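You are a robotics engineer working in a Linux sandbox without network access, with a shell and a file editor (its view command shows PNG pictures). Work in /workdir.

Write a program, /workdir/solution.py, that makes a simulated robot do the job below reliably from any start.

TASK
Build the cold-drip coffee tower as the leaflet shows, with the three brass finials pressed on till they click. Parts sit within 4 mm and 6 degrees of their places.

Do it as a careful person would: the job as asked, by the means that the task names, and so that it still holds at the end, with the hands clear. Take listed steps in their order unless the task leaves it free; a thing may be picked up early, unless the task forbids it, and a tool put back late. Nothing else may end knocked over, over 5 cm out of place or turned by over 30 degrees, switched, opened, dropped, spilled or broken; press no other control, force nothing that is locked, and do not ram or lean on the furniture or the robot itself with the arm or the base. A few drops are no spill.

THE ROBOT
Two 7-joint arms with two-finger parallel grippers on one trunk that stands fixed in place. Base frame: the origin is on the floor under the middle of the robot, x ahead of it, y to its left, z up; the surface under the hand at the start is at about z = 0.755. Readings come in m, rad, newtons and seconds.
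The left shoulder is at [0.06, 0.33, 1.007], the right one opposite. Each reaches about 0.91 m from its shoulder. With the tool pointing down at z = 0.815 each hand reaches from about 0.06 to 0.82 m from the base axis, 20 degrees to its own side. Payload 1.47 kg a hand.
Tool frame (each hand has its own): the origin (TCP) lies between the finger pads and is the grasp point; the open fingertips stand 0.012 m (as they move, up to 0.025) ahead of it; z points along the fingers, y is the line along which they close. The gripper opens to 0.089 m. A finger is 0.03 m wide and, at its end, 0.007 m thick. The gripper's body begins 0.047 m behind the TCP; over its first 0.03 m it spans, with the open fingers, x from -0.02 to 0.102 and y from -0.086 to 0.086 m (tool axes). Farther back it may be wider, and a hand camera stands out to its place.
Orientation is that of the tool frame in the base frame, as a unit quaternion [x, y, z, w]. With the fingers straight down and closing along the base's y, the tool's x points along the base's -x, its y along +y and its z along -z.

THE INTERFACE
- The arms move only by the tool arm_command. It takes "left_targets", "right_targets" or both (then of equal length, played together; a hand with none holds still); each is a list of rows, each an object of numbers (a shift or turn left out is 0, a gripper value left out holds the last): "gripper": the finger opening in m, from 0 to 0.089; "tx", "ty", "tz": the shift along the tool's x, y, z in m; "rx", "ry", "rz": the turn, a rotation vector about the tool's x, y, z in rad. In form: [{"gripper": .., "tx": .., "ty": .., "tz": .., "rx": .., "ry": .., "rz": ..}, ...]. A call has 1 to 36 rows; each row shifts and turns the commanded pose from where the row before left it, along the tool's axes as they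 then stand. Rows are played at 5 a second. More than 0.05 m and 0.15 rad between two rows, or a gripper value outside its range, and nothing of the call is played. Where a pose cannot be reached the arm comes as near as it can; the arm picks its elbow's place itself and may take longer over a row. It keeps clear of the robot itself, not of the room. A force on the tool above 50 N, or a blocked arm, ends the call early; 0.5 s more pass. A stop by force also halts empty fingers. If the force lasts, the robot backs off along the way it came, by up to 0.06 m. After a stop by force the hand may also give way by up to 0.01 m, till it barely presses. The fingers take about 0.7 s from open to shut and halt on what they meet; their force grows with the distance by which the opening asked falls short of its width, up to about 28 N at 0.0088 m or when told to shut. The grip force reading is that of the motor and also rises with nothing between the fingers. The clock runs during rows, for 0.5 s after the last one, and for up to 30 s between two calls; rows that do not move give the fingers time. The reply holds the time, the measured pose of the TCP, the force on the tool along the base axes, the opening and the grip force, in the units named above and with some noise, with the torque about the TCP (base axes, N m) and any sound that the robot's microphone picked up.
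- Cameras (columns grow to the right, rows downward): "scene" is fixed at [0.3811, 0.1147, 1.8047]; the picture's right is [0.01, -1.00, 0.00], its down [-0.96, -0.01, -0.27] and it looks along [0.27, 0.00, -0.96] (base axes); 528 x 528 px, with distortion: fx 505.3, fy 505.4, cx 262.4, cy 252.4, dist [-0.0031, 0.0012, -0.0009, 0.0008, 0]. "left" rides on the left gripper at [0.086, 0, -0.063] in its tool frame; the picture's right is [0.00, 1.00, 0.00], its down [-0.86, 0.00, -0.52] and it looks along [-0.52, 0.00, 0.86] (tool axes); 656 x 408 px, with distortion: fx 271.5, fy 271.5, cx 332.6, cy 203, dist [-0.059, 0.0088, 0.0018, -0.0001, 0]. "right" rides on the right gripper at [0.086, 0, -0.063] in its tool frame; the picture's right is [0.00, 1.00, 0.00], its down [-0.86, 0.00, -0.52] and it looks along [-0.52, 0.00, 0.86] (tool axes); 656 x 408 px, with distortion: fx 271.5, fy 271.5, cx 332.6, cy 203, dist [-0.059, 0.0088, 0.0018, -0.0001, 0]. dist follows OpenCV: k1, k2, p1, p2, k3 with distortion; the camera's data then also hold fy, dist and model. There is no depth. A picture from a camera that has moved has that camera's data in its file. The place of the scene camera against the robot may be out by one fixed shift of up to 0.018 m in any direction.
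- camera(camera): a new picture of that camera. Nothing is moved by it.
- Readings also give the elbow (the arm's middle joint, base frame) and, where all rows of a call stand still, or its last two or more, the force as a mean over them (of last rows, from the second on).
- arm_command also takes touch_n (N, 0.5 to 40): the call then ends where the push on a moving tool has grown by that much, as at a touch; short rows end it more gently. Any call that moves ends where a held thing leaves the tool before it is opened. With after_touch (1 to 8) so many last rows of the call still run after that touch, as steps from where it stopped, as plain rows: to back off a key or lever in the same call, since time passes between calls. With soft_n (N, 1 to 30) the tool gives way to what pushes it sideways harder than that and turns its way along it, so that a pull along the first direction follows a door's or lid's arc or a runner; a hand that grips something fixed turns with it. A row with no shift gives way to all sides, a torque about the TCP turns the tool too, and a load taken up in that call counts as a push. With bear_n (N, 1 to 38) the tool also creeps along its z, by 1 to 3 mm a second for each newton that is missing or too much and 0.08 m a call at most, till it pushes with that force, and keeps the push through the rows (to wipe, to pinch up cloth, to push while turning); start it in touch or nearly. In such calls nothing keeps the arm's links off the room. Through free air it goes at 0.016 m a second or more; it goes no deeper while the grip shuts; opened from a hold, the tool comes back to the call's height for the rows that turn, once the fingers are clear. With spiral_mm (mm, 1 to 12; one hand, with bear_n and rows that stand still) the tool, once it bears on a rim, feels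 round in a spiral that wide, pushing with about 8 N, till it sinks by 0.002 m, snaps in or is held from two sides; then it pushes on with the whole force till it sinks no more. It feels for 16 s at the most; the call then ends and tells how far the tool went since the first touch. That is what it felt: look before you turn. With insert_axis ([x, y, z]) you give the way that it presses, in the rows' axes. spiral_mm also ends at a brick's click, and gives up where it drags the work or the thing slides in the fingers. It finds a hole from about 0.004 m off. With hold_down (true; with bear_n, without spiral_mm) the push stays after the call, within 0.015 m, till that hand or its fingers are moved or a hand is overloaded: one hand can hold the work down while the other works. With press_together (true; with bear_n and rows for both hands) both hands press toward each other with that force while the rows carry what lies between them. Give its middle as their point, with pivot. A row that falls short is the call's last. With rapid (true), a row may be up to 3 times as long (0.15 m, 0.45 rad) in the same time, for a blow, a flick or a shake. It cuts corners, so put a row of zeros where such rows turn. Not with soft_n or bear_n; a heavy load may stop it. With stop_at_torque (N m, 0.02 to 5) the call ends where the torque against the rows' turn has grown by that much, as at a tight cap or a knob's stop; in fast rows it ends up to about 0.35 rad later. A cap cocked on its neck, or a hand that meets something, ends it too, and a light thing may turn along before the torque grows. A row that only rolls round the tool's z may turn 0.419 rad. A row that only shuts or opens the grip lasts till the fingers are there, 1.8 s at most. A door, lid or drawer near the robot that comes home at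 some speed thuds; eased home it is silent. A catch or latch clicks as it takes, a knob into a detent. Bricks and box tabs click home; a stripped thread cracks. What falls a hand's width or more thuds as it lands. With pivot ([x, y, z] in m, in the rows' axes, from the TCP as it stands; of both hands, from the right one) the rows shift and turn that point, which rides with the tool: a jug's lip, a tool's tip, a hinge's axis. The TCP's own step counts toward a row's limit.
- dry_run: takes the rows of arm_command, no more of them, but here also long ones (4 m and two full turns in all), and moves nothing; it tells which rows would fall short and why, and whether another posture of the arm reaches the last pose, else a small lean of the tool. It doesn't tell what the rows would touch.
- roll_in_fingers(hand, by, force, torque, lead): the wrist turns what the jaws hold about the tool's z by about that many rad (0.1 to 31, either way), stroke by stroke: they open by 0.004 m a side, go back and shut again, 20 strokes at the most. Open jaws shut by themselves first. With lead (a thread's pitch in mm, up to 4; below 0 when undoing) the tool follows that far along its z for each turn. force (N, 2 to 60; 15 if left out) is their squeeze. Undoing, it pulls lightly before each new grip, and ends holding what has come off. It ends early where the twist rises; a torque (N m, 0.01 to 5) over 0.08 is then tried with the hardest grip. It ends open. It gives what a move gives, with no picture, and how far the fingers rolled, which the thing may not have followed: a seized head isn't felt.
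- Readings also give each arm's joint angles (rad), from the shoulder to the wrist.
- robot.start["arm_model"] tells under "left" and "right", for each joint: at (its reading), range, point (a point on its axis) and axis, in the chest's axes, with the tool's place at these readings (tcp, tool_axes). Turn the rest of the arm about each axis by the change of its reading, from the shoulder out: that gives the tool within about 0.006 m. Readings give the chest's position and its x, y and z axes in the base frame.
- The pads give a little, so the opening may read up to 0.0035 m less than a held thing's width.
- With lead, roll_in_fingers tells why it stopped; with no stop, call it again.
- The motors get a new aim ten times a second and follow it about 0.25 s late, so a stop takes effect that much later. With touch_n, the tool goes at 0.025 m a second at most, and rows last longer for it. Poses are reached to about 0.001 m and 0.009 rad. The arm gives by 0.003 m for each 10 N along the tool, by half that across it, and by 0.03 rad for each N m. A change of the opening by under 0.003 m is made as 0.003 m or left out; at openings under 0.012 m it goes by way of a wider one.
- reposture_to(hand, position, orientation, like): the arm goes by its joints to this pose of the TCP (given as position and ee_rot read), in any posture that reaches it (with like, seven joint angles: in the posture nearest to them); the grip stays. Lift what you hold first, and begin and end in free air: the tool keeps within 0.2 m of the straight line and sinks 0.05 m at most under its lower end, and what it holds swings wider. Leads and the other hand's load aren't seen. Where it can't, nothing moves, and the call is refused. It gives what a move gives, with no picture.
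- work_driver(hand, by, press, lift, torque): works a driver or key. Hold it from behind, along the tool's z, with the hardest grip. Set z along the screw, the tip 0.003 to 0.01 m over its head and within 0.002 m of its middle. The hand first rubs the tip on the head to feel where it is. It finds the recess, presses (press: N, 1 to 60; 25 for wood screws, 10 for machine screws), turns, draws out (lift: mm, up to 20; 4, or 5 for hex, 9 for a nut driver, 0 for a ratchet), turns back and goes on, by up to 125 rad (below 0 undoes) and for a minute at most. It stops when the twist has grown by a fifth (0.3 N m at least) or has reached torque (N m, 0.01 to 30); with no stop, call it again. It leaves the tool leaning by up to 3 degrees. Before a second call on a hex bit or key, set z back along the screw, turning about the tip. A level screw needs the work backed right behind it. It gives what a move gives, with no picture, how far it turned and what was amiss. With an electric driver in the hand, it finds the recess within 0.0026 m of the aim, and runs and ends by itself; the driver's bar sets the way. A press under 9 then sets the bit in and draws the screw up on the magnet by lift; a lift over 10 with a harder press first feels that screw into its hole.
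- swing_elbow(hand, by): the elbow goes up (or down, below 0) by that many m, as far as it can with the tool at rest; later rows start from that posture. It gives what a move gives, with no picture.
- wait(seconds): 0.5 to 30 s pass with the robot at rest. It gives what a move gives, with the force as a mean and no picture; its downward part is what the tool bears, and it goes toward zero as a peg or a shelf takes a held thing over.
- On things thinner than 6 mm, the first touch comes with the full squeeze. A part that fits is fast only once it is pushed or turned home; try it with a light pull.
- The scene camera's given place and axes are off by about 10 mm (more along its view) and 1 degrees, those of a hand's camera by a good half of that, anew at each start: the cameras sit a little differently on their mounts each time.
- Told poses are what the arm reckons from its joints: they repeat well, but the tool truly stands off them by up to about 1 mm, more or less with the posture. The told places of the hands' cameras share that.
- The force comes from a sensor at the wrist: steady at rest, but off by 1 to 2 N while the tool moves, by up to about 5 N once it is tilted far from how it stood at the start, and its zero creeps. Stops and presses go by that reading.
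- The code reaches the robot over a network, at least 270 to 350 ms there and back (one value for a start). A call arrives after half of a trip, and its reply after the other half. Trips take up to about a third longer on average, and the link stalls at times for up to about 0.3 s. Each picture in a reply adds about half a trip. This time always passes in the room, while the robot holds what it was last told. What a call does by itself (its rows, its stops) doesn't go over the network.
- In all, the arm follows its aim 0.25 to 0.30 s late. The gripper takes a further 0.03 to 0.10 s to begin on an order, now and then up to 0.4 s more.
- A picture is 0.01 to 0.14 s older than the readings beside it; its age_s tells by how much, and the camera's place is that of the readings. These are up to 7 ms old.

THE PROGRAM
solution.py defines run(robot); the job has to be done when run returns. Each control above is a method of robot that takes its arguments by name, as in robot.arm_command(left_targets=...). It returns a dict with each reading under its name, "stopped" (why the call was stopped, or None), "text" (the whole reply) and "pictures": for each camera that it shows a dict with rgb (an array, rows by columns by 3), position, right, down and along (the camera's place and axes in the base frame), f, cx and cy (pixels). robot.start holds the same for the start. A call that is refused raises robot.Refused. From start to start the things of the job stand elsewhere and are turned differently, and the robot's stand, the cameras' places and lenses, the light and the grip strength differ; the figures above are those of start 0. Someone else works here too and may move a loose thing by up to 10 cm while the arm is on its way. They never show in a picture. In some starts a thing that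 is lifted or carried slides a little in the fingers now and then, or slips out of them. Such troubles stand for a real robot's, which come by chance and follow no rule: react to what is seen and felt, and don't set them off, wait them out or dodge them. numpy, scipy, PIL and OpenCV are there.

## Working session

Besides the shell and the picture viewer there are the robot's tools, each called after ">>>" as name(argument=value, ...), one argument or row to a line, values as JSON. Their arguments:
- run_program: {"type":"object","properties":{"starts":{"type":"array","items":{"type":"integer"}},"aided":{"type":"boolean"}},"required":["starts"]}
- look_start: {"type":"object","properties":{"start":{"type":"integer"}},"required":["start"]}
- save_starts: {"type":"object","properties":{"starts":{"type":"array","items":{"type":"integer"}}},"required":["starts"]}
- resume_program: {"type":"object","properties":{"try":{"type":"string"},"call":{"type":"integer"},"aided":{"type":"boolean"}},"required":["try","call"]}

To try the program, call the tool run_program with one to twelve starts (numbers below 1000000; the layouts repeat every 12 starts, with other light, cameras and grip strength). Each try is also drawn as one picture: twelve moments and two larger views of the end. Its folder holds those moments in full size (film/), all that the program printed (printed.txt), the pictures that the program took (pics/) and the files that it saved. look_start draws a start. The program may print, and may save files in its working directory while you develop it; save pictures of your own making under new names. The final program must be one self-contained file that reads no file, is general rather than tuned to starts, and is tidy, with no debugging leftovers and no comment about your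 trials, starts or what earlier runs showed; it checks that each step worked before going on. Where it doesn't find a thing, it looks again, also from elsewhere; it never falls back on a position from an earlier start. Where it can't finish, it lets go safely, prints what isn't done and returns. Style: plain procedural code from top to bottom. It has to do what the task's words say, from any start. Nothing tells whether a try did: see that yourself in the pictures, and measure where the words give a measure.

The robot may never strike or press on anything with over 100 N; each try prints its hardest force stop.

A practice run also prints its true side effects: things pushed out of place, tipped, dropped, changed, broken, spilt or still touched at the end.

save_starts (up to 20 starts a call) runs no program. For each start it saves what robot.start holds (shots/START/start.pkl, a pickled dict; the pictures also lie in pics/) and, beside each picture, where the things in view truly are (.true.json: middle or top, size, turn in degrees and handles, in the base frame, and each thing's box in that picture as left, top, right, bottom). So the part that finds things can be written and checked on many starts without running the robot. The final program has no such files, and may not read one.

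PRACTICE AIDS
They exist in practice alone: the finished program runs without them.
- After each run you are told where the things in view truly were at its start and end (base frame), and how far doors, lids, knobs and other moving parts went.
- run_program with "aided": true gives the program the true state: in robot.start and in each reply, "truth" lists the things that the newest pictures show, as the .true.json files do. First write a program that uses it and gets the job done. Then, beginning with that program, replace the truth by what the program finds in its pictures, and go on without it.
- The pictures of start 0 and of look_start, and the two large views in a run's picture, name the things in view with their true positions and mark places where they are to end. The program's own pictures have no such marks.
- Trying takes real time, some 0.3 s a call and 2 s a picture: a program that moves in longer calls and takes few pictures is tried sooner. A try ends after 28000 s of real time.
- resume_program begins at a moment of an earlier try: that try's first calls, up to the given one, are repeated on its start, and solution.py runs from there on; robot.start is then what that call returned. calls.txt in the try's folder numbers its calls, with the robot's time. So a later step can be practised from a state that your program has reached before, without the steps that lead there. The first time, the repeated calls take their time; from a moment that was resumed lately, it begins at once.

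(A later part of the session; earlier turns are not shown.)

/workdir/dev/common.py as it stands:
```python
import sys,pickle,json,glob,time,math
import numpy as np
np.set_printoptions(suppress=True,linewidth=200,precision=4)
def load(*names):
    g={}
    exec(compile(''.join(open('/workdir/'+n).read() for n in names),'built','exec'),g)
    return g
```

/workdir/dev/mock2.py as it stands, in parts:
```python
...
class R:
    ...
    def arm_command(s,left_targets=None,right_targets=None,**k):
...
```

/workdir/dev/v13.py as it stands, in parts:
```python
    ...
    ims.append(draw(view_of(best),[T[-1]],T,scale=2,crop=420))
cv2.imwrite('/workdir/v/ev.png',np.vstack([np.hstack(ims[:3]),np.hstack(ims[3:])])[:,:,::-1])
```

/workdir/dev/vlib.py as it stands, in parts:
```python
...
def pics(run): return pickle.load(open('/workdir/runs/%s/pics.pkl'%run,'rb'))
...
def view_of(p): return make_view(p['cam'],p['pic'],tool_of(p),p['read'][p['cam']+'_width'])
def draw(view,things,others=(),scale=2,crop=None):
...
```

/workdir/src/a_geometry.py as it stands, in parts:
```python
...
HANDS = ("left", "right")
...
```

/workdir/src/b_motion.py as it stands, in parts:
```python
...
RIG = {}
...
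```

```bash
cd /workdir; awk '$1>660 && $1<690' runs/010_start214/log.txt | cut -c1-200; cd dev; cat > v14.py <<'EOF'
"pictures of a run with the believed things drawn in: RUN k k k ..."
from vlib import *
ims=[]; args=sys.argv[1:]
for a in args:
    if not a.isdigit(): P=pics(a); continue
    p=P[int(a)]
    for h in HANDS: RIG[h]={'mount':[q for q in P if q['cam']==h][-1]['mount']}
    im=draw(view_of(p),[t for t in p['things'] if t['kind'] not in('tray','leaflet','peg','collar')] if not os.environ.get('RAW') else [p['things'][0]][:0]+[],p['things'],scale=1) if not os.environ.get('RAW') else view_of(p)['rgb'].copy()
    cv2.putText(im,p['tag'],(5,15),0,.5,(255,0,0),1); ims.append(im)
while len(ims)%2: ims.append(ims[0]*0)
cv2.imwrite('/workdir/v/ev.png',np.vstack([np.hstack(ims[i:i+2]) for i in range(0,len(ims),2)])[:,:,::-1])
EOF
OMP_NUM_THREADS=1 python v14.py 010_start209 61 62 010_start204 132 133 010_start212 12 15
```

```text
 660.6     arm_com r 4 [ 640.4   77.9 1046.6] [35.3 24.1] F [-0.7  0.2  3.2] w 0.0 22.3 q [ 0.6  0.5  0.1  1.3 -0.   0.9  0. ] sag [-3.  5.  0.]   
 662.2     arm_com r 4 [ 640.4   77.8 1046.6] [35.3 24.4] F [-0.9  0.1  5.7] w 0.0 22.0 q [ 0.6  0.5  0.1  1.3 -0.   0.9  0. ] sag [-3.  4.  1.]   
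 663.9     arm_com r 4 [ 640.6   77.8 1046.5] [35.2 24.6] F [-1.1  0.3  8.5] w 0.0 22.0 q [ 0.6  0.5  0.1  1.3 -0.   0.9  0. ] sag [-4.  4.  0.]   
 665.5     arm_com r 4 [ 640.4   78.  1046.5] [35.2 24.9] F [-0.9  0.1 11.2] w 0.0 21.9 q [ 0.6  0.5  0.1  1.3 -0.   0.9  0. ] sag [-3.  4.  0.]   
 667.2     arm_com r 4 [ 640.8   78.3 1046.4] [35.2 25. ] F [-1.  -0.1 13.5] w 0.0 22.6 q [ 0.6  0.5  0.1  1.3 -0.   0.9  0. ] sag [-3.  4.  1.]   
 668.8     arm_com r 4 [ 641.    77.8 1046.4] [35.2 25.2] F [-1.3  0.3 16.3] w 0.0 22.2 q [ 0.6  0.5  0.1  1.3 -0.   0.9  0. ] sag [-4.  4.  1.]   
 670.4     arm_com r 4 [ 641.3   78.  1046.3] [35.2 25.4] F [-1.4  0.  19.1] w 0.0 21.5 q [ 0.6  0.5  0.1  1.3 -0.   0.9  0. ] sag [-4.  5.  0.]   
 672.1     arm_com r 4 [ 641.3   78.2 1046.3] [35.3 25.7] F [-1.5 -0.3 21.5] w 0.0 22.2 q [ 0.6  0.5  0.1  1.3 -0.   0.9  0. ] sag [-4.  4.  1.]   
 673.7     arm_com r 4 [ 641.2   78.  1046.2] [35.1 25.8] F [-1.5 -0.4 24.1] w 0.0 21.7 q [ 0.6  0.5  0.1  1.3 -0.   0.9  0. ] sag [-3.  4.  1.]   
 675.3     arm_com r 4 [ 641.5   78.6 1045.5] [35.2 26.1] F [-1.7 -0.5 25.9] w 0.0 22.2 q [ 0.6  0.5  0.1  1.3 -0.   0.9  0. ] sag [-3.  4.  1.] snap  
 677.4     arm_com r 6 [ 640.4   77.5 1046.3] [35.1 23.9] F [-0.6  0.5 -0.2] w 0.0 22.2 q [ 0.6  0.5  0.1  1.3 -0.   0.9  0. ] sag [-4.  5.  0.]   
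 679.2     arm_com r 5 [ 640.5   76.8 1071.4] [35.1 24. ] F [-0.5  0.2 -0.4] w 0.0 22.9 q [ 0.6  0.5  0.1  1.2 -0.   1.   0. ] sag [-4.  4.  0.]   
 679.2   press True calls 36
 679.2 == finial#14 right open 39.0 pick [ 635. -204.  792.] [-40.  36.] place [ 629.  185. 1023.] [42. 36.] seat cost 1.1 4.0 s
 688.7     arm_com r 19 [ 633.9 -204.   862.3] [-39.9  36. ] F [-0.4  1.2  0. ] w 38.7 0.1 q [ 0.6  0.4 -0.2  2.  -0.9  0.6  1.7] sag [  8. -20.   1.]   
 688.7   pic 75
 688.7   relocate False a 0.28 moved [-1.6  1.7 -0. ] 
 688.7 !! finial#14 not there, a 0.28 
```

View /workdir/v/ev.png

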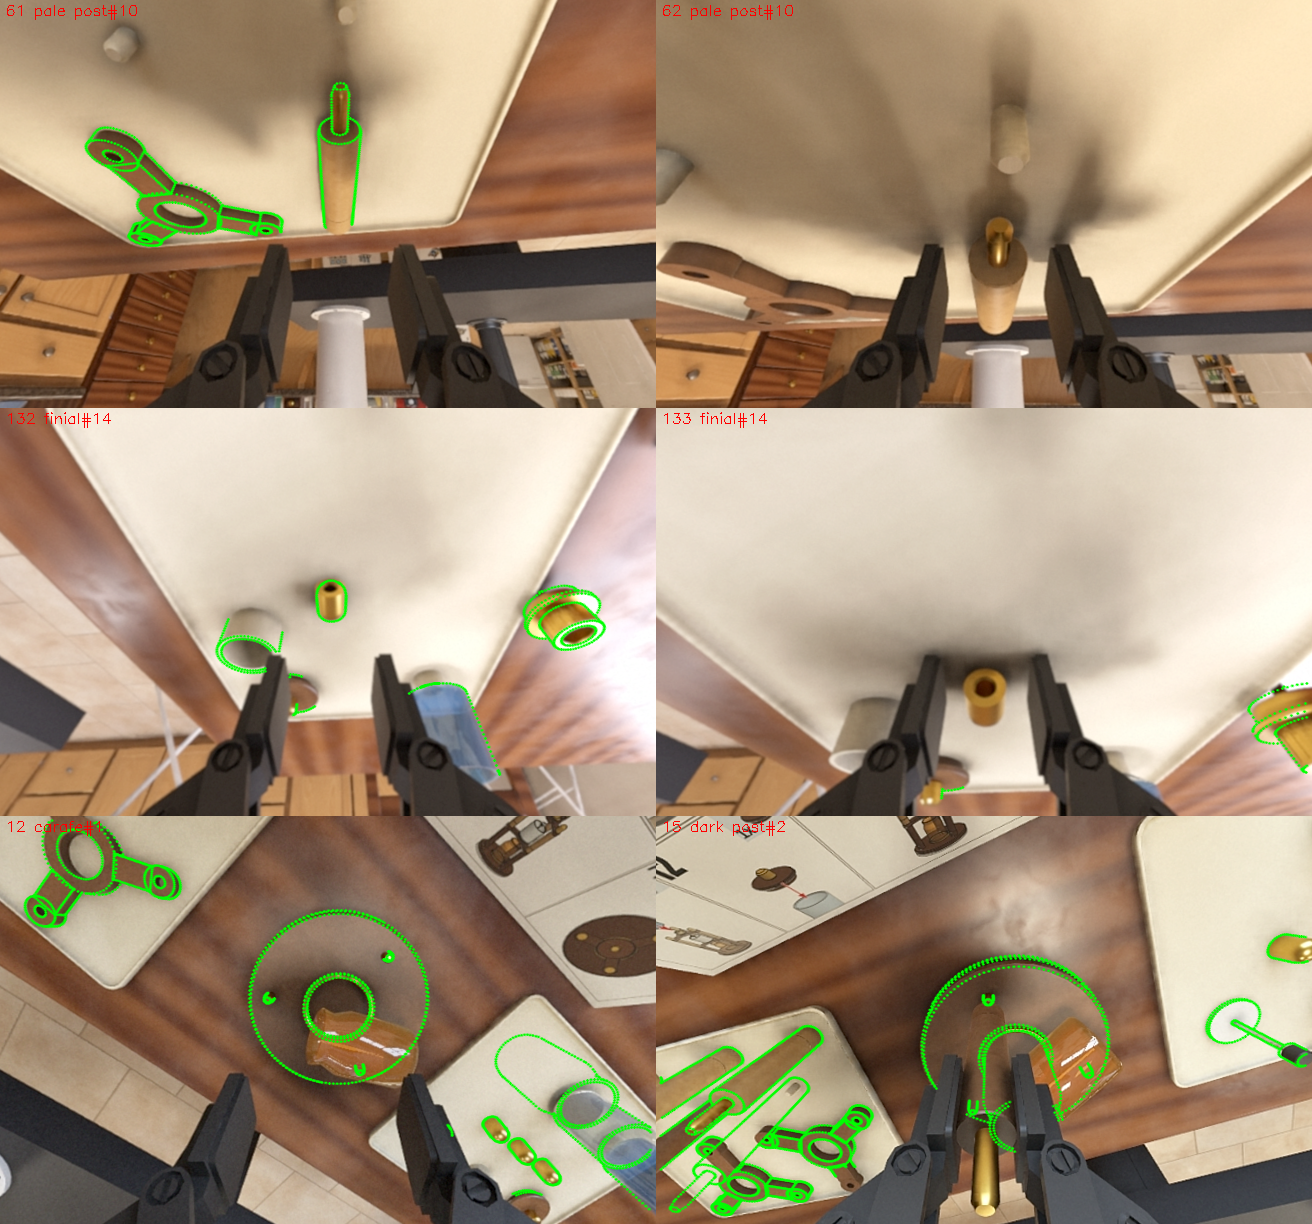

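```bash
cd /workdir; python - <<'EOF'
import re,glob,numpy as np,collections
S=collections.defaultdict(list); R=collections.defaultdict(list); G=collections.defaultdict(list)
for f in sorted(glob.glob('runs/0*/log.txt')):
    if f[5:8]<'008': continue
    L=open(f).read().splitlines(); out=[]; tag=''
    for i,l in enumerate(L):
        m=re.search(r'== ([a-z ]+)#',l)
        if m: tag=m.group(1); n=0
        m=re.search(r"sits ([a-z ]+)#\d+ True \['a ([\d.]+)",l)
        if m: S[m.group(1)].append(float(m.group(2)))
        m=re.search(r"grip ([a-z ]+)#\d+ a ([\d.]+)",l)
        if m: G[m.group(1)].append(float(m.group(2)))
        m=re.search(r"relocate (\w+) a ([\d.]+)",l)
        if m: R[tag,n].append(float(m.group(2))); n=1
        if 'snap' in l and 'arm_com' in l:
            F=lambda l:[float(x) for x in re.search(r'F \[([^\]]*)\]',l).group(1).split()][2]
            st=re.search(r'\] \[([^\]]*)\] F',l).group(1).split()[1]
            out.append('%.0f/%.0f@%s'%(F(L[i-1]) if 'F [' in L[i-1] else -1,F(l),st))
    print(f[5:-8],out)
for name,D in (('sits',S),('grip',G),('reloc',R)):
    for k,v in D.items(): print(name,k,len(v),np.sort(v)[:7],'med',np.median(v))
EOF
grep -n "" runs/010_start214/calls.txt | awk '$0 ~ /62[0-9]\./' | cut -c1-160 | head
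```

```text
008_start0 []
008_start10 ['14/16@25.2', '17/19@31.6', '21/24@7.5']
008_start25 []
008_start3 ['12/14@24.8', '20/24@7.3', '17/19@13.1']
009_start100 ['10/12@31.', '13/14@12.9']
009_start101 []
009_start102 ['14/15@37.4', '15/18@6.9', '12/15@18.9']
009_start103 ['12/14@24.9', '12/14@6.5', '20/22@13.1']
009_start104 []
009_start105 []
010_start204 ['11/12@43.', '20/23@13.1']
010_start205 ['20/22@32.', '14/16@25.2', '10/13@12.8']
010_start206 ['20/22@25.6', '19/21@19.2', '15/17@6.8']
010_start207 ['14/17@25.2', '19/20@7.1', '14/16@12.8']
010_start208 ['12/14@30.9', '23/26@13.5', '12/15@24.8']
010_start209 []
010_start210 ['25/27@38.5', '18/21@6.9', '19/22@13.2']
010_start211 ['16/18@25.4', '23/25@1.', '19/22@13.4']
010_start212 ['18/19@31.8', '17/18@25.5', '20/22@13.4']
010_start213 ['12/14@37.', '11/13@12.7', '15/17@25.1']
010_start214 ['20/22@25.4', '24/26@26.1', '12/14@6.5']
010_start215 ['18/19@37.8', '20/23@1.', '18/21@13.']
sits carafe 22 [0.27 0.5  0.55 0.57 0.57 0.59 0.59] med 0.62
sits dark post 66 [0.48 0.49 0.49 0.5  0.5  0.5  0.5 ] med 0.59
sits bracket 38 [0.51 0.51 0.52 0.53 0.54 0.54 0.54] med 0.59
sits chamber 19 [0.3  0.65 0.65 0.66 0.71 0.71 0.71] med 0.74
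sits filter 18 [0.55 0.55 0.56 0.59 0.61 0.62 0.62] med 0.635
sits pale post 52 [0.54 0.54 0.56 0.56 0.57 0.58 0.59] med 0.64
sits finial 46 [0.39 0.41 0.42 0.43 0.43 0.43 0.44] med 0.52
sits nozzle 14 [0.36 0.4  0.41 0.59 0.6  0.6  0.62] med 0.635
sits reservoir 14 [0.45 0.49 0.54 0.56 0.56 0.56 0.57] med 0.595
sits lid 13 [0.49 0.5  0.51 0.55 0.56 0.59 0.59] med 0.59
grip carafe 21 [0.54 0.6  0.6  0.64 0.65 0.65 0.66] med 0.7
grip dark post 71 [0.49 0.49 0.49 0.5  0.5  0.5  0.51] med 0.6
grip bracket 38 [0.39 0.46 0.52 0.53 0.54 0.54 0.55] med 0.58
grip chamber 19 [0.41 0.49 0.55 0.57 0.58 0.6  0.6 ] med 0.63
grip filter 19 [0.55 0.56 0.56 0.58 0.6  0.6  0.63] med 0.64
grip pale post 53 [0.42 0.43 0.43 0.45 0.47 0.49 0.5 ] med 0.59
grip finial 46 [0.31 0.37 0.38 0.39 0.4  0.4  0.45] med 0.505
grip nozzle 20 [0.48 0.49 0.55 0.58 0.58 0.59 0.6 ] med 0.615
grip reservoir 14 [0.56 0.57 0.6  0.61 0.61 0.63 0.65] med 0.65
grip lid 14 [0.3  0.33 0.33 0.37 0.39 0.4  0.46] med 0.47
reloc ('carafe', 0) 25 [0.03 0.04 0.57 0.58 0.61 0.62 0.63] med 0.66
reloc ('carafe', 1) 23 [0.46 0.53 0.53 0.55 0.56 0.58 0.58] med 0.63
reloc ('dark post', 0) 72 [0.54 0.55 0.56 0.57 0.58 0.6  0.61] med 0.68
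reloc ('dark post', 1) 71 [0.43 0.46 0.52 0.57 0.61 0.63 0.63] med 0.7
reloc ('bracket', 0) 42 [0.49 0.51 0.52 0.52 0.52 0.53 0.53] med 0.585
reloc ('bracket', 1) 41 [0.43 0.44 0.46 0.47 0.48 0.49 0.49] med 0.53
reloc ('chamber', 0) 25 [0.03 0.05 0.46 0.51 0.54 0.55 0.57] med 0.67
reloc ('chamber', 1) 22 [0.5  0.52 0.56 0.57 0.58 0.59 0.59] med 0.62
reloc ('filter', 0) 27 [0.06 0.36 0.36 0.36 0.36 0.37 0.64] med 0.71
reloc ('filter', 1) 26 [0.28 0.29 0.3  0.31 0.31 0.53 0.67] med 0.735
reloc ('pale post', 0) 70 [0.25 0.39 0.41 0.43 0.43 0.45 0.46] med 0.62
reloc ('pale post', 1) 69 [0. 0. 0. 0. 0. 0. 0.] med 0.65
reloc ('finial', 0) 68 [0.28 0.28 0.32 0.32 0.32 0.34 0.35] med 0.49
reloc ('finial', 1) 66 [0. 0. 0. 0. 0. 0. 0.] med 0.58
reloc ('nozzle', 0) 22 [0.49 0.5  0.52 0.59 0.6  0.66 0.67] med 0.72
reloc ('nozzle', 1) 22 [0.42 0.51 0.59 0.6  0.61 0.64 0.65] med 0.685
reloc ('reservoir', 0) 14 [0.65 0.68 0.71 0.71 0.72 0.73 0.74] med 0.74
reloc ('reservoir', 1) 14 [0.53 0.64 0.64 0.64 0.67 0.68 0.69] med 0.69
reloc ('lid', 0) 18 [0.58 0.66 0.71 0.72 0.73 0.73 0.73] med 0.75
reloc ('lid', 1) 18 [0.41 0.59 0.61 0.62 0.65 0.66 0.67] med 0.69
228:228 621.3 s arm_command
229:229 621.6 s camera
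230:230 623.9 s arm_command
231:231 624.2 s camera
232:232 628.0 s arm_command
233:233 629.6 s arm_command
```

```bash
cd /workdir; cat > solution.py <<'EOF'
import numpy as np
from scipy.spatial.transform import Rotation
def show(tag, r):
    R = Rotation.from_quat(r["right_ee_rot"]).as_matrix()
    print(tag, r["time"], np.round(np.array(r["right_position"]) * 1000, 1), "tilt %.1f" % np.degrees(np.arctan2(R[2, 0], -R[2, 2])), r["right_contact_force"], r.get("heard"), r.get("stopped"), "|", [l for l in r["text"].splitlines() if ":" not in l[:22]][:3])
    return R
def run(robot):
    R = show("start", robot.start)
    down = (R.T @ [0, 0, -1.0]).tolist()
    for n, rows in ((12, 6), (20, 6), (28, 6), (38, 6), (38, 10), (38, 10)):
        try:
            R = show("bear %d" % n, robot.arm_command(right_targets=[{"tz": 0.0}] * rows, bear_n=n, insert_axis=down))
        except robot.Refused as e:
            print("refused", e); break
    R = show("wait", robot.wait(seconds=1))
    up = R.T @ [0, 0, 0.01]
    for k in range(4):
        R = show("up", robot.arm_command(right_targets=[dict(zip(("tx", "ty", "tz"), map(float, up)))] + [{"tz": 0.0}] * 2))
EOF
```

```text
(no output)
```

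>>> resume_program(
  try="010_start214",
  call=232,
)

```text
start 214: the program ran to its end; ended at 650 s after 11 calls; force stops 0; side effects: none; picture: runs/011_start214/film.png
truly, at the start (base frame, m): tower base middle [0.667, 0.132, 0.775], turned -87.0 degrees; dark post middle [0.679, 0.571, 0.822], turned -88.0 degrees; pale post middle [0.731, 0.521, 0.818], turned -88.0 degrees; dark post middle [0.684, 0.466, 0.822], turned -88.0 degrees; pale post middle [0.735, 0.423, 0.818], turned -88.0 degrees; dark post middle [0.688, 0.376, 0.822], turned -88.0 degrees; pale post middle [0.738, 0.333, 0.818], turned -88.0 degrees; tower bracket middle [0.58, 0.513, 0.765], turned -88.0 degrees; tower bracket middle [0.609, 0.396, 0.765], turned -28.0 degrees; amber carafe middle [0.719, -0.063, 0.801], turned -91.0 degrees; coffee chamber middle [0.717, -0.153, 0.794], turned -91.0 degrees; ceramic filter middle [0.584, -0.066, 0.793], turned -91.0 degrees; drip nozzle middle [0.499, -0.127, 0.775], turned -155.0 degrees; water reservoir middle [0.716, -0.243, 0.803], turned -91.0 degrees; reservoir lid middle [0.58, -0.246, 0.773], turned -91.0 degrees; brass finial middle [0.64, -0.107, 0.773], turned -91.0 degrees
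truly, at the end (base frame, m): tower base middle [0.667, 0.132, 0.775], turned -87.0 degrees; dark post middle [0.633, 0.187, 0.841], turned -141.0 degrees; pale post middle [0.633, 0.187, 0.947], turned -131.0 degrees; dark post middle [0.638, 0.075, 0.841], turned -102.0 degrees; pale post middle [0.638, 0.075, 0.947], turned -126.0 degrees; dark post middle [0.731, 0.135, 0.841], turned -74.0 degrees; pale post middle [0.731, 0.135, 0.947], turned -143.0 degrees; tower bracket middle [0.683, 0.133, 0.986], turned -88.0 degrees; tower bracket middle [0.66, 0.118, 0.884], turned 153.0 degrees; amber carafe middle [0.668, 0.133, 0.82], turned -34.0 degrees; coffee chamber middle [0.667, 0.133, 0.911], turned -24.0 degrees; ceramic filter middle [0.666, 0.132, 0.926], turned -126.0 degrees; drip nozzle middle [0.499, -0.127, 0.775], turned -155.0 degrees; water reservoir middle [0.716, -0.243, 0.803], turned -91.0 degrees; reservoir lid middle [0.58, -0.246, 0.773], turned -91.0 degrees; brass finial middle [0.731, 0.135, 1.004], turned -135.0 degrees
start 628.0 [ 640.    78.2 1046.8] tilt 24.0 [-0.6, 0.4, -0.3] None stopped in row 12 (right hand): the force on the tool changed by as much as was asked; the commanded pose now lies on the row's line, as far along as the tool got | ["right joints allow a turn about the tool's z of: [3.316, -3.316]", "stopped in row 12 (right hand): the force on the tool changed by as much as was asked; the commanded pose now lies on the row's line, as far along as the tool got"]
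bear 12 630.0 [ 640.4   78.2 1046.3] tilt 25.0 [-1.2, -0.1, 11.5] None None | ["right joints allow a turn about the tool's z of: [3.316, -3.316]"]
bear 20 632.0 [ 640.9   78.4 1046. ] tilt 25.6 [-1.1, -0.4, 19.6] None None | ["right joints allow a turn about the tool's z of: [3.316, -3.316]"]
bear 28 634.1 [ 641.6   78.6 1045.5] tilt 26.2 [-2.6, -1.2, 27.1] snap None | ["right joints allow a turn about the tool's z of: [3.316, -3.316]"]
bear 38 636.6 [ 642.9   79.7 1045.9] tilt 27.0 [-1.7, -0.4, 2.0] None stopped in row 6 (right hand): the arm was blocked; the commanded pose is now the measured one | ["right joints allow a turn about the tool's z of: [3.316, -3.316]", 'stopped in row 6 (right hand): the arm was blocked; the commanded pose is now the measured one']
bear 38 639.9 [ 646.2   81.4 1041.6] tilt 29.3 [-0.4, 0.5, -0.9] None stopped in row 10 (right hand): the arm was blocked; the commanded pose is now the measured one | ["right joints allow a turn about the tool's z of: [3.316, -3.316]", 'stopped in row 10 (right hand): the arm was blocked; the commanded pose is now the measured one']
bear 38 642.8 [ 655.    86.1 1019.3] tilt 31.8 [0.3, 0.4, 29.1] None None | ["right joints allow a turn about the tool's z of: [3.491, -3.491]"]
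wait 644.6 [ 654.9   86.1 1019.2] tilt 31.8 [0.4, 0.4, 29.3] None None | []
up 646.0 [ 654.8   86.1 1019.2] tilt 31.6 [1.0, 1.4, 20.2] None None | ["right joints allow a turn about the tool's z of: [3.491, -3.491]"]
up 647.5 [ 653.5   85.9 1019.3] tilt 30.9 [1.4, 1.3, 11.9] None None | ["right joints allow a turn about the tool's z of: [3.491, -3.491]"]
up 648.9 [ 653.3   85.3 1019.6] tilt 30.1 [0.4, 1.1, 3.5] None None | ["right joints allow a turn about the tool's z of: [3.316, -3.491]"]
up 650.3 [ 652.5   86.  1026. ] tilt 29.7 [-0.7, 0.7, -0.5] None None | ["right joints allow a turn about the tool's z of: [3.316, -3.316]"]
```

```bash
cd /workdir; ls; wc -l src/*; cat dev/build.sh; cat src/a_geometry.py
```

```text
__pycache__
dev
pics
runs
shots
solution.py
src
src_v1
src_v2
start0
v
  215 src/a_geometry.py
  361 src/b_motion.py
  205 src/c_vision.py
  233 src/d_find.py
  358 src/e_task.py
 1372 total
#!/bin/bash
cd /workdir; cat src/[a-e]_*.py > solution.py
if [ "$1" = dev ]; then cat dev/truthlib.py dev/trace.py $2 >> solution.py; fi
python -m py_compile solution.py && wc -l solution.py
"""Builds the cold-drip coffee tower with two arms and their hand cameras."""
import itertools
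import math

import cv2
import numpy as np
from scipy.spatial import cKDTree
from scipy.spatial.transform import Rotation

MM = 0.001
DEG = math.pi / 180
UP = np.array([0.0, 0.0, 1.0])
HANDS = ("left", "right")
SHOULDER = {"left": np.array([0.06, 0.33, 1.007]), "right": np.array([0.06, -0.33, 1.007])}
TABLE = 0.755
TRAY_FLOOR = 0.760
PIN_CIRCLE = 65
THIRDS = (0, 120 * DEG, 240 * DEG)


# ---------------------------------------------------------------- poses

def pose(place=(0, 0, 0), turn=(0, 0, 0)):
    """A 4 x 4 pose from a place and a rotation vector."""
    T = np.eye(4)
    T[:3, :3] = cv2.Rodrigues(np.array(turn, float))[0]
    T[:3, 3] = place
    return T


def inverse(T):
    return np.linalg.inv(T)


def apply(T, points):
    return np.asarray(points) @ T[:3, :3].T + T[:3, 3]


def shifted(T, by):
    moved = T.copy()
    moved[:3, 3] += by
    return moved


def turn_between(A, B):
    """The rotation vector, in the axes of A, that turns A into B."""
    return Rotation.from_matrix(A[:3, :3].T @ B[:3, :3]).as_rotvec()


def blend(A, B, share):
    T = A @ pose(turn=share * turn_between(A, B))
    T[:3, 3] = A[:3, 3] + share * (B[:3, 3] - A[:3, 3])
    return T


def tool_pose(stance):
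    """A stance is x, y, z, heading and tilt: the fingers point down and lean to the heading, the camera's side."""
    return pose(stance[:3], stance[3] * UP) @ pose(turn=(math.pi, 0, 0)) @ pose(turn=(0, stance[4], 0))


def raised(stance, by):
    return stance + np.array([0, 0, by, 0, 0])


def unit(v):
    return v / np.maximum(np.linalg.norm(v, axis=-1, keepdims=True), 1e-12)


def level(angle):
    return np.array([math.cos(angle), math.sin(angle), 0.0])


def azimuth(v):
    return math.atan2(v[1], v[0])


def nearest_turn(angle, near, period=2 * math.pi):
    """The angle, changed by whole periods so that it comes nearest to another."""
    return angle + period * round((near - angle) / period)


def tilt_of(T):
    return math.acos(min(1, max(-1, T[2, 2])))


def level_distance(a, b):
    return math.hypot(a[0] - b[0], a[1] - b[1])


# ---------------------------------------------------------------- shapes, in mm from the middle of the foot

def lathe(*profile, at=(0, 0)):
    """A turned solid; its (radius, height) profile runs outwards at the foot and inwards at the top."""
    return np.array([*at, 0.0]) * MM, np.array(profile, float) * MM


def box(xs, ys, zs, frame=np.eye(4)):
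    low, high = np.sort(np.array([xs, ys, zs], float).T, axis=0) * MM
    return frame @ pose((low + high) / 2), (high - low) / 2


def post(length):
    return [lathe((0, 0), (11, 0), (11, length - 2), (10.5, length), (4, length), (4, length + 20), (2.6, length + 24), (0, length + 24))]


PINS = [PIN_CIRCLE * level(a)[:2] for a in THIRDS]
HUB = lathe((18, 0), (29.2, 0), (29.2, 10), (18, 10), (18, 0))
SHAPES = {
    "base": {"lathes": [lathe((0, 0), (88, 0), (88, 4), (86.5, 5), (86.5, 20), (84, 24), (33.2, 24), (33.2, 29), (30, 29), (30, 24), (0, 24))]
             + [lathe((4, 24), (4, 36), (2.6, 40), (0, 40), at=pin) for pin in PINS]},
    "carafe": {"lathes": [lathe((0, 0), (27, 0), (28, 4), (28, 58), (22.5, 72), (23.5, 83), (21, 83))]},
    "dark post": {"lathes": post(100)},
    "pale post": {"lathes": post(92)},
    "hub": {"lathes": [HUB]},
    "bracket": {"lathes": [HUB]
                + [lathe((4.7, 0), (12.5, 0), (12.5, 10), (4.7, 10), (4.7, 0), at=pin) for pin in PINS],
                "boxes": [box((27, 58), (-10, 10), (0, 10), pose(turn=a * UP)) for a in THIRDS]},
    "chamber": {"lathes": [lathe((0, 0), (16.7, 0), (16.7, 12), (25, 12), (26, 15), (26, 68), (23, 68))]},
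    "filter": {"lathes": [lathe((0, 0), (22, 0), (22, 3), (2, 3), (2, 53), (6.2, 53), (6.2, 65), (5.3, 66), (0, 66))]},
    "finial": {"lathes": [lathe((0, 0), (9.7, 0), (9.7, 16.5), (9, 20.1), (6.9, 23.3), (3.7, 25.4), (0, 26))]},
    "nozzle": {"lathes": [lathe((0, 0), (2.7, 0), (2.7, 12), (16.7, 12), (16.7, 22), (20.8, 22), (20.8, 25), (13.4, 25),
                                (13.4, 41), (9.1, 41), (9.1, 27), (0, 27))]},
    "reservoir": {"lathes": [lathe((0, 0), (8, 0), (8, 14), (13, 14), (28, 23), (28, 86), (25, 86))]},
    "lid": {"lathes": [lathe((0, 0), (24, 0), (24, 6), (28.5, 6), (28.5, 12), (8, 12), (8, 25), (6, 27), (0, 27))]},
    "holder": {"lathes": [lathe((21, 0), (21, 28), (18, 28), (18, 0))]},
    "peg": {"lathes": [lathe((4, 0), (4, 14), (0, 14))]},
    "collar": {"lathes": [lathe((13, 0), (13, 14), (9, 14), (9, 0))]},
    "tray": {"boxes": [box((122 * side, 125 * side), (-140, 140), (0, 12)) for side in (-1, 1)]
             + [box((-115, 115), (147 * side, 150 * side), (0, 12)) for side in (-1, 1)]},
    "leaflet": {"boxes": [box((0, 3), (-210, 210), (0, 297), pose(turn=(0, 30 * DEG, 0)))]},
}


def fingertip(opening):
    """How far the fingertips stand ahead of the tool's origin."""
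    return 0.0245 - 2.7 * (opening - 0.021) ** 2


def hand_boxes(opening):
    """The hand as boxes in the tool frame, the fingers first."""
    gap, tip = opening / 2 / MM, fingertip(opening) / MM
    boxes = []
    for xs, ys, zs in (((-15.5, 15.5), (gap, gap + 6.5), (tip - 40, tip)),
                       ((-7, 7), (gap, gap + 13), (tip - 40, tip - 17)),
                       ((-19, 19), (gap, gap + 16), (tip - 62, tip - 38)),
                       ((-12, 12), (gap, gap + 29), (tip - 62, tip - 47)),
                       ((-12, 12), (gap, gap + 42), (-100, tip - 57))):
        boxes += [box(xs, side * np.array(ys), zs) for side in (-1, 1)]
    return boxes + [box((-33, 33), (-53, 53), (-100, -47)), box((-40, 40), (-55, 55), (-190, -100)),
                    box((-50, 50), (-50, 50), (-300, -190)), box((66, 112), (-20, 20), (-102, -56)),
                    box((30, 80), (-8, 8), (-130, -80))]


def surface_points(shape, spacing):
    """Points all over a shape."""
    points = []
    for centre, profile in shape.get("lathes", ()):
        for a, b in zip(profile, profile[1:]):
            for r, z in np.linspace(a, b, 2 + int(np.linalg.norm(b - a) / spacing)):
                angles = np.linspace(0, 2 * math.pi, 4 + int(2 * math.pi * r / spacing), endpoint=False)
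                points.append(centre + np.c_[r * np.cos(angles), r * np.sin(angles), np.full(len(angles), z)])
    for frame, half in shape.get("boxes", ()):
        axes = [np.linspace(-h, h, 2 + int(2 * h / spacing)) for h in half]
        points.append(apply(frame, np.stack(np.meshgrid(*axes), -1).reshape(-1, 3)))
    return np.vstack(points)


for name, outline in SHAPES.items():
    outline["points"] = surface_points(outline, 0.012 if name in ("leaflet", "base", "tray") else 0.005)
    outline["height"] = outline["points"][:, 2].max()
    outline["radius"] = np.linalg.norm(outline["points"][:, :2], axis=1).max()
    outline["middle"] = outline["height"] / 2 * UP
    inward = 0 if name in ("bracket", "hub") else 0.2
    outline["core"] = outline["points"] + inward * (outline["middle"] - outline["points"])
    girth = np.linalg.norm(outline["points"][:, :2], axis=1)
    outline["probes"] = np.random.default_rng(0).choice(outline["points"], 30, p=girth / girth.sum()) * (1 - inward, 1 - inward, 1)
    outline["reach"] = np.linalg.norm(outline["points"] - outline["middle"], axis=1).max()


def points_of(thing):
    return apply(thing["pose"], SHAPES[thing["kind"]]["points"])


def middle_of(thing):
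    return apply(thing["pose"], SHAPES[thing["kind"]]["middle"])


def box_distance(boxes, points):
    """The least distance from any of the points to any of the boxes; below zero inside."""
    least = 1.0
    for frame, half in boxes if len(points) else ():
        beyond = np.abs((points - frame[:3, 3]) @ frame[:3, :3]) - half
        distance = np.linalg.norm(np.maximum(beyond, 0), axis=1) + np.minimum(beyond.max(axis=1), 0)
        least = min(least, distance.min())
    return least


def arm_posture(hand, tool):
    """Stretch (1 is straight), wrist joints 5 to 7, wrist and elbow with the elbow up."""
    axis = tool[:3, 2]
    flange = tool[:3, 3] - 0.247 * axis - SHOULDER[hand]
    out = level(azimuth(flange))
    offset = unit(out + 0.3 * UP - (out + 0.3 * UP) @ axis * axis)
    for _ in range(8):
        wrist = flange - 0.076 * offset
        span, out = np.linalg.norm(wrist), level(azimuth(wrist))
        slope = math.asin(wrist[2] / span) - math.acos(np.clip((span ** 2 + 0.0347) / (0.7024 * span), -1, 1))
        forearm = out * math.cos(slope - 0.2225) + UP * math.sin(slope - 0.2225)
        bend = math.atan2(forearm @ offset, forearm @ axis)
        offset = unit(offset + 2 * (forearm - forearm @ axis * axis))
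    elbow = wrist - 0.3512 * (out * math.cos(slope) + UP * math.sin(slope))
    hinge = np.cross(offset, axis)
    roll = math.acos(np.clip(hinge @ np.cross(UP, out), -1, 1))
    spin = math.atan2(offset @ tool[:3, 1], offset @ tool[:3, 0])
    return span / 0.6489, roll, bend, spin, wrist + SHOULDER[hand], elbow + SHOULDER[hand]
```

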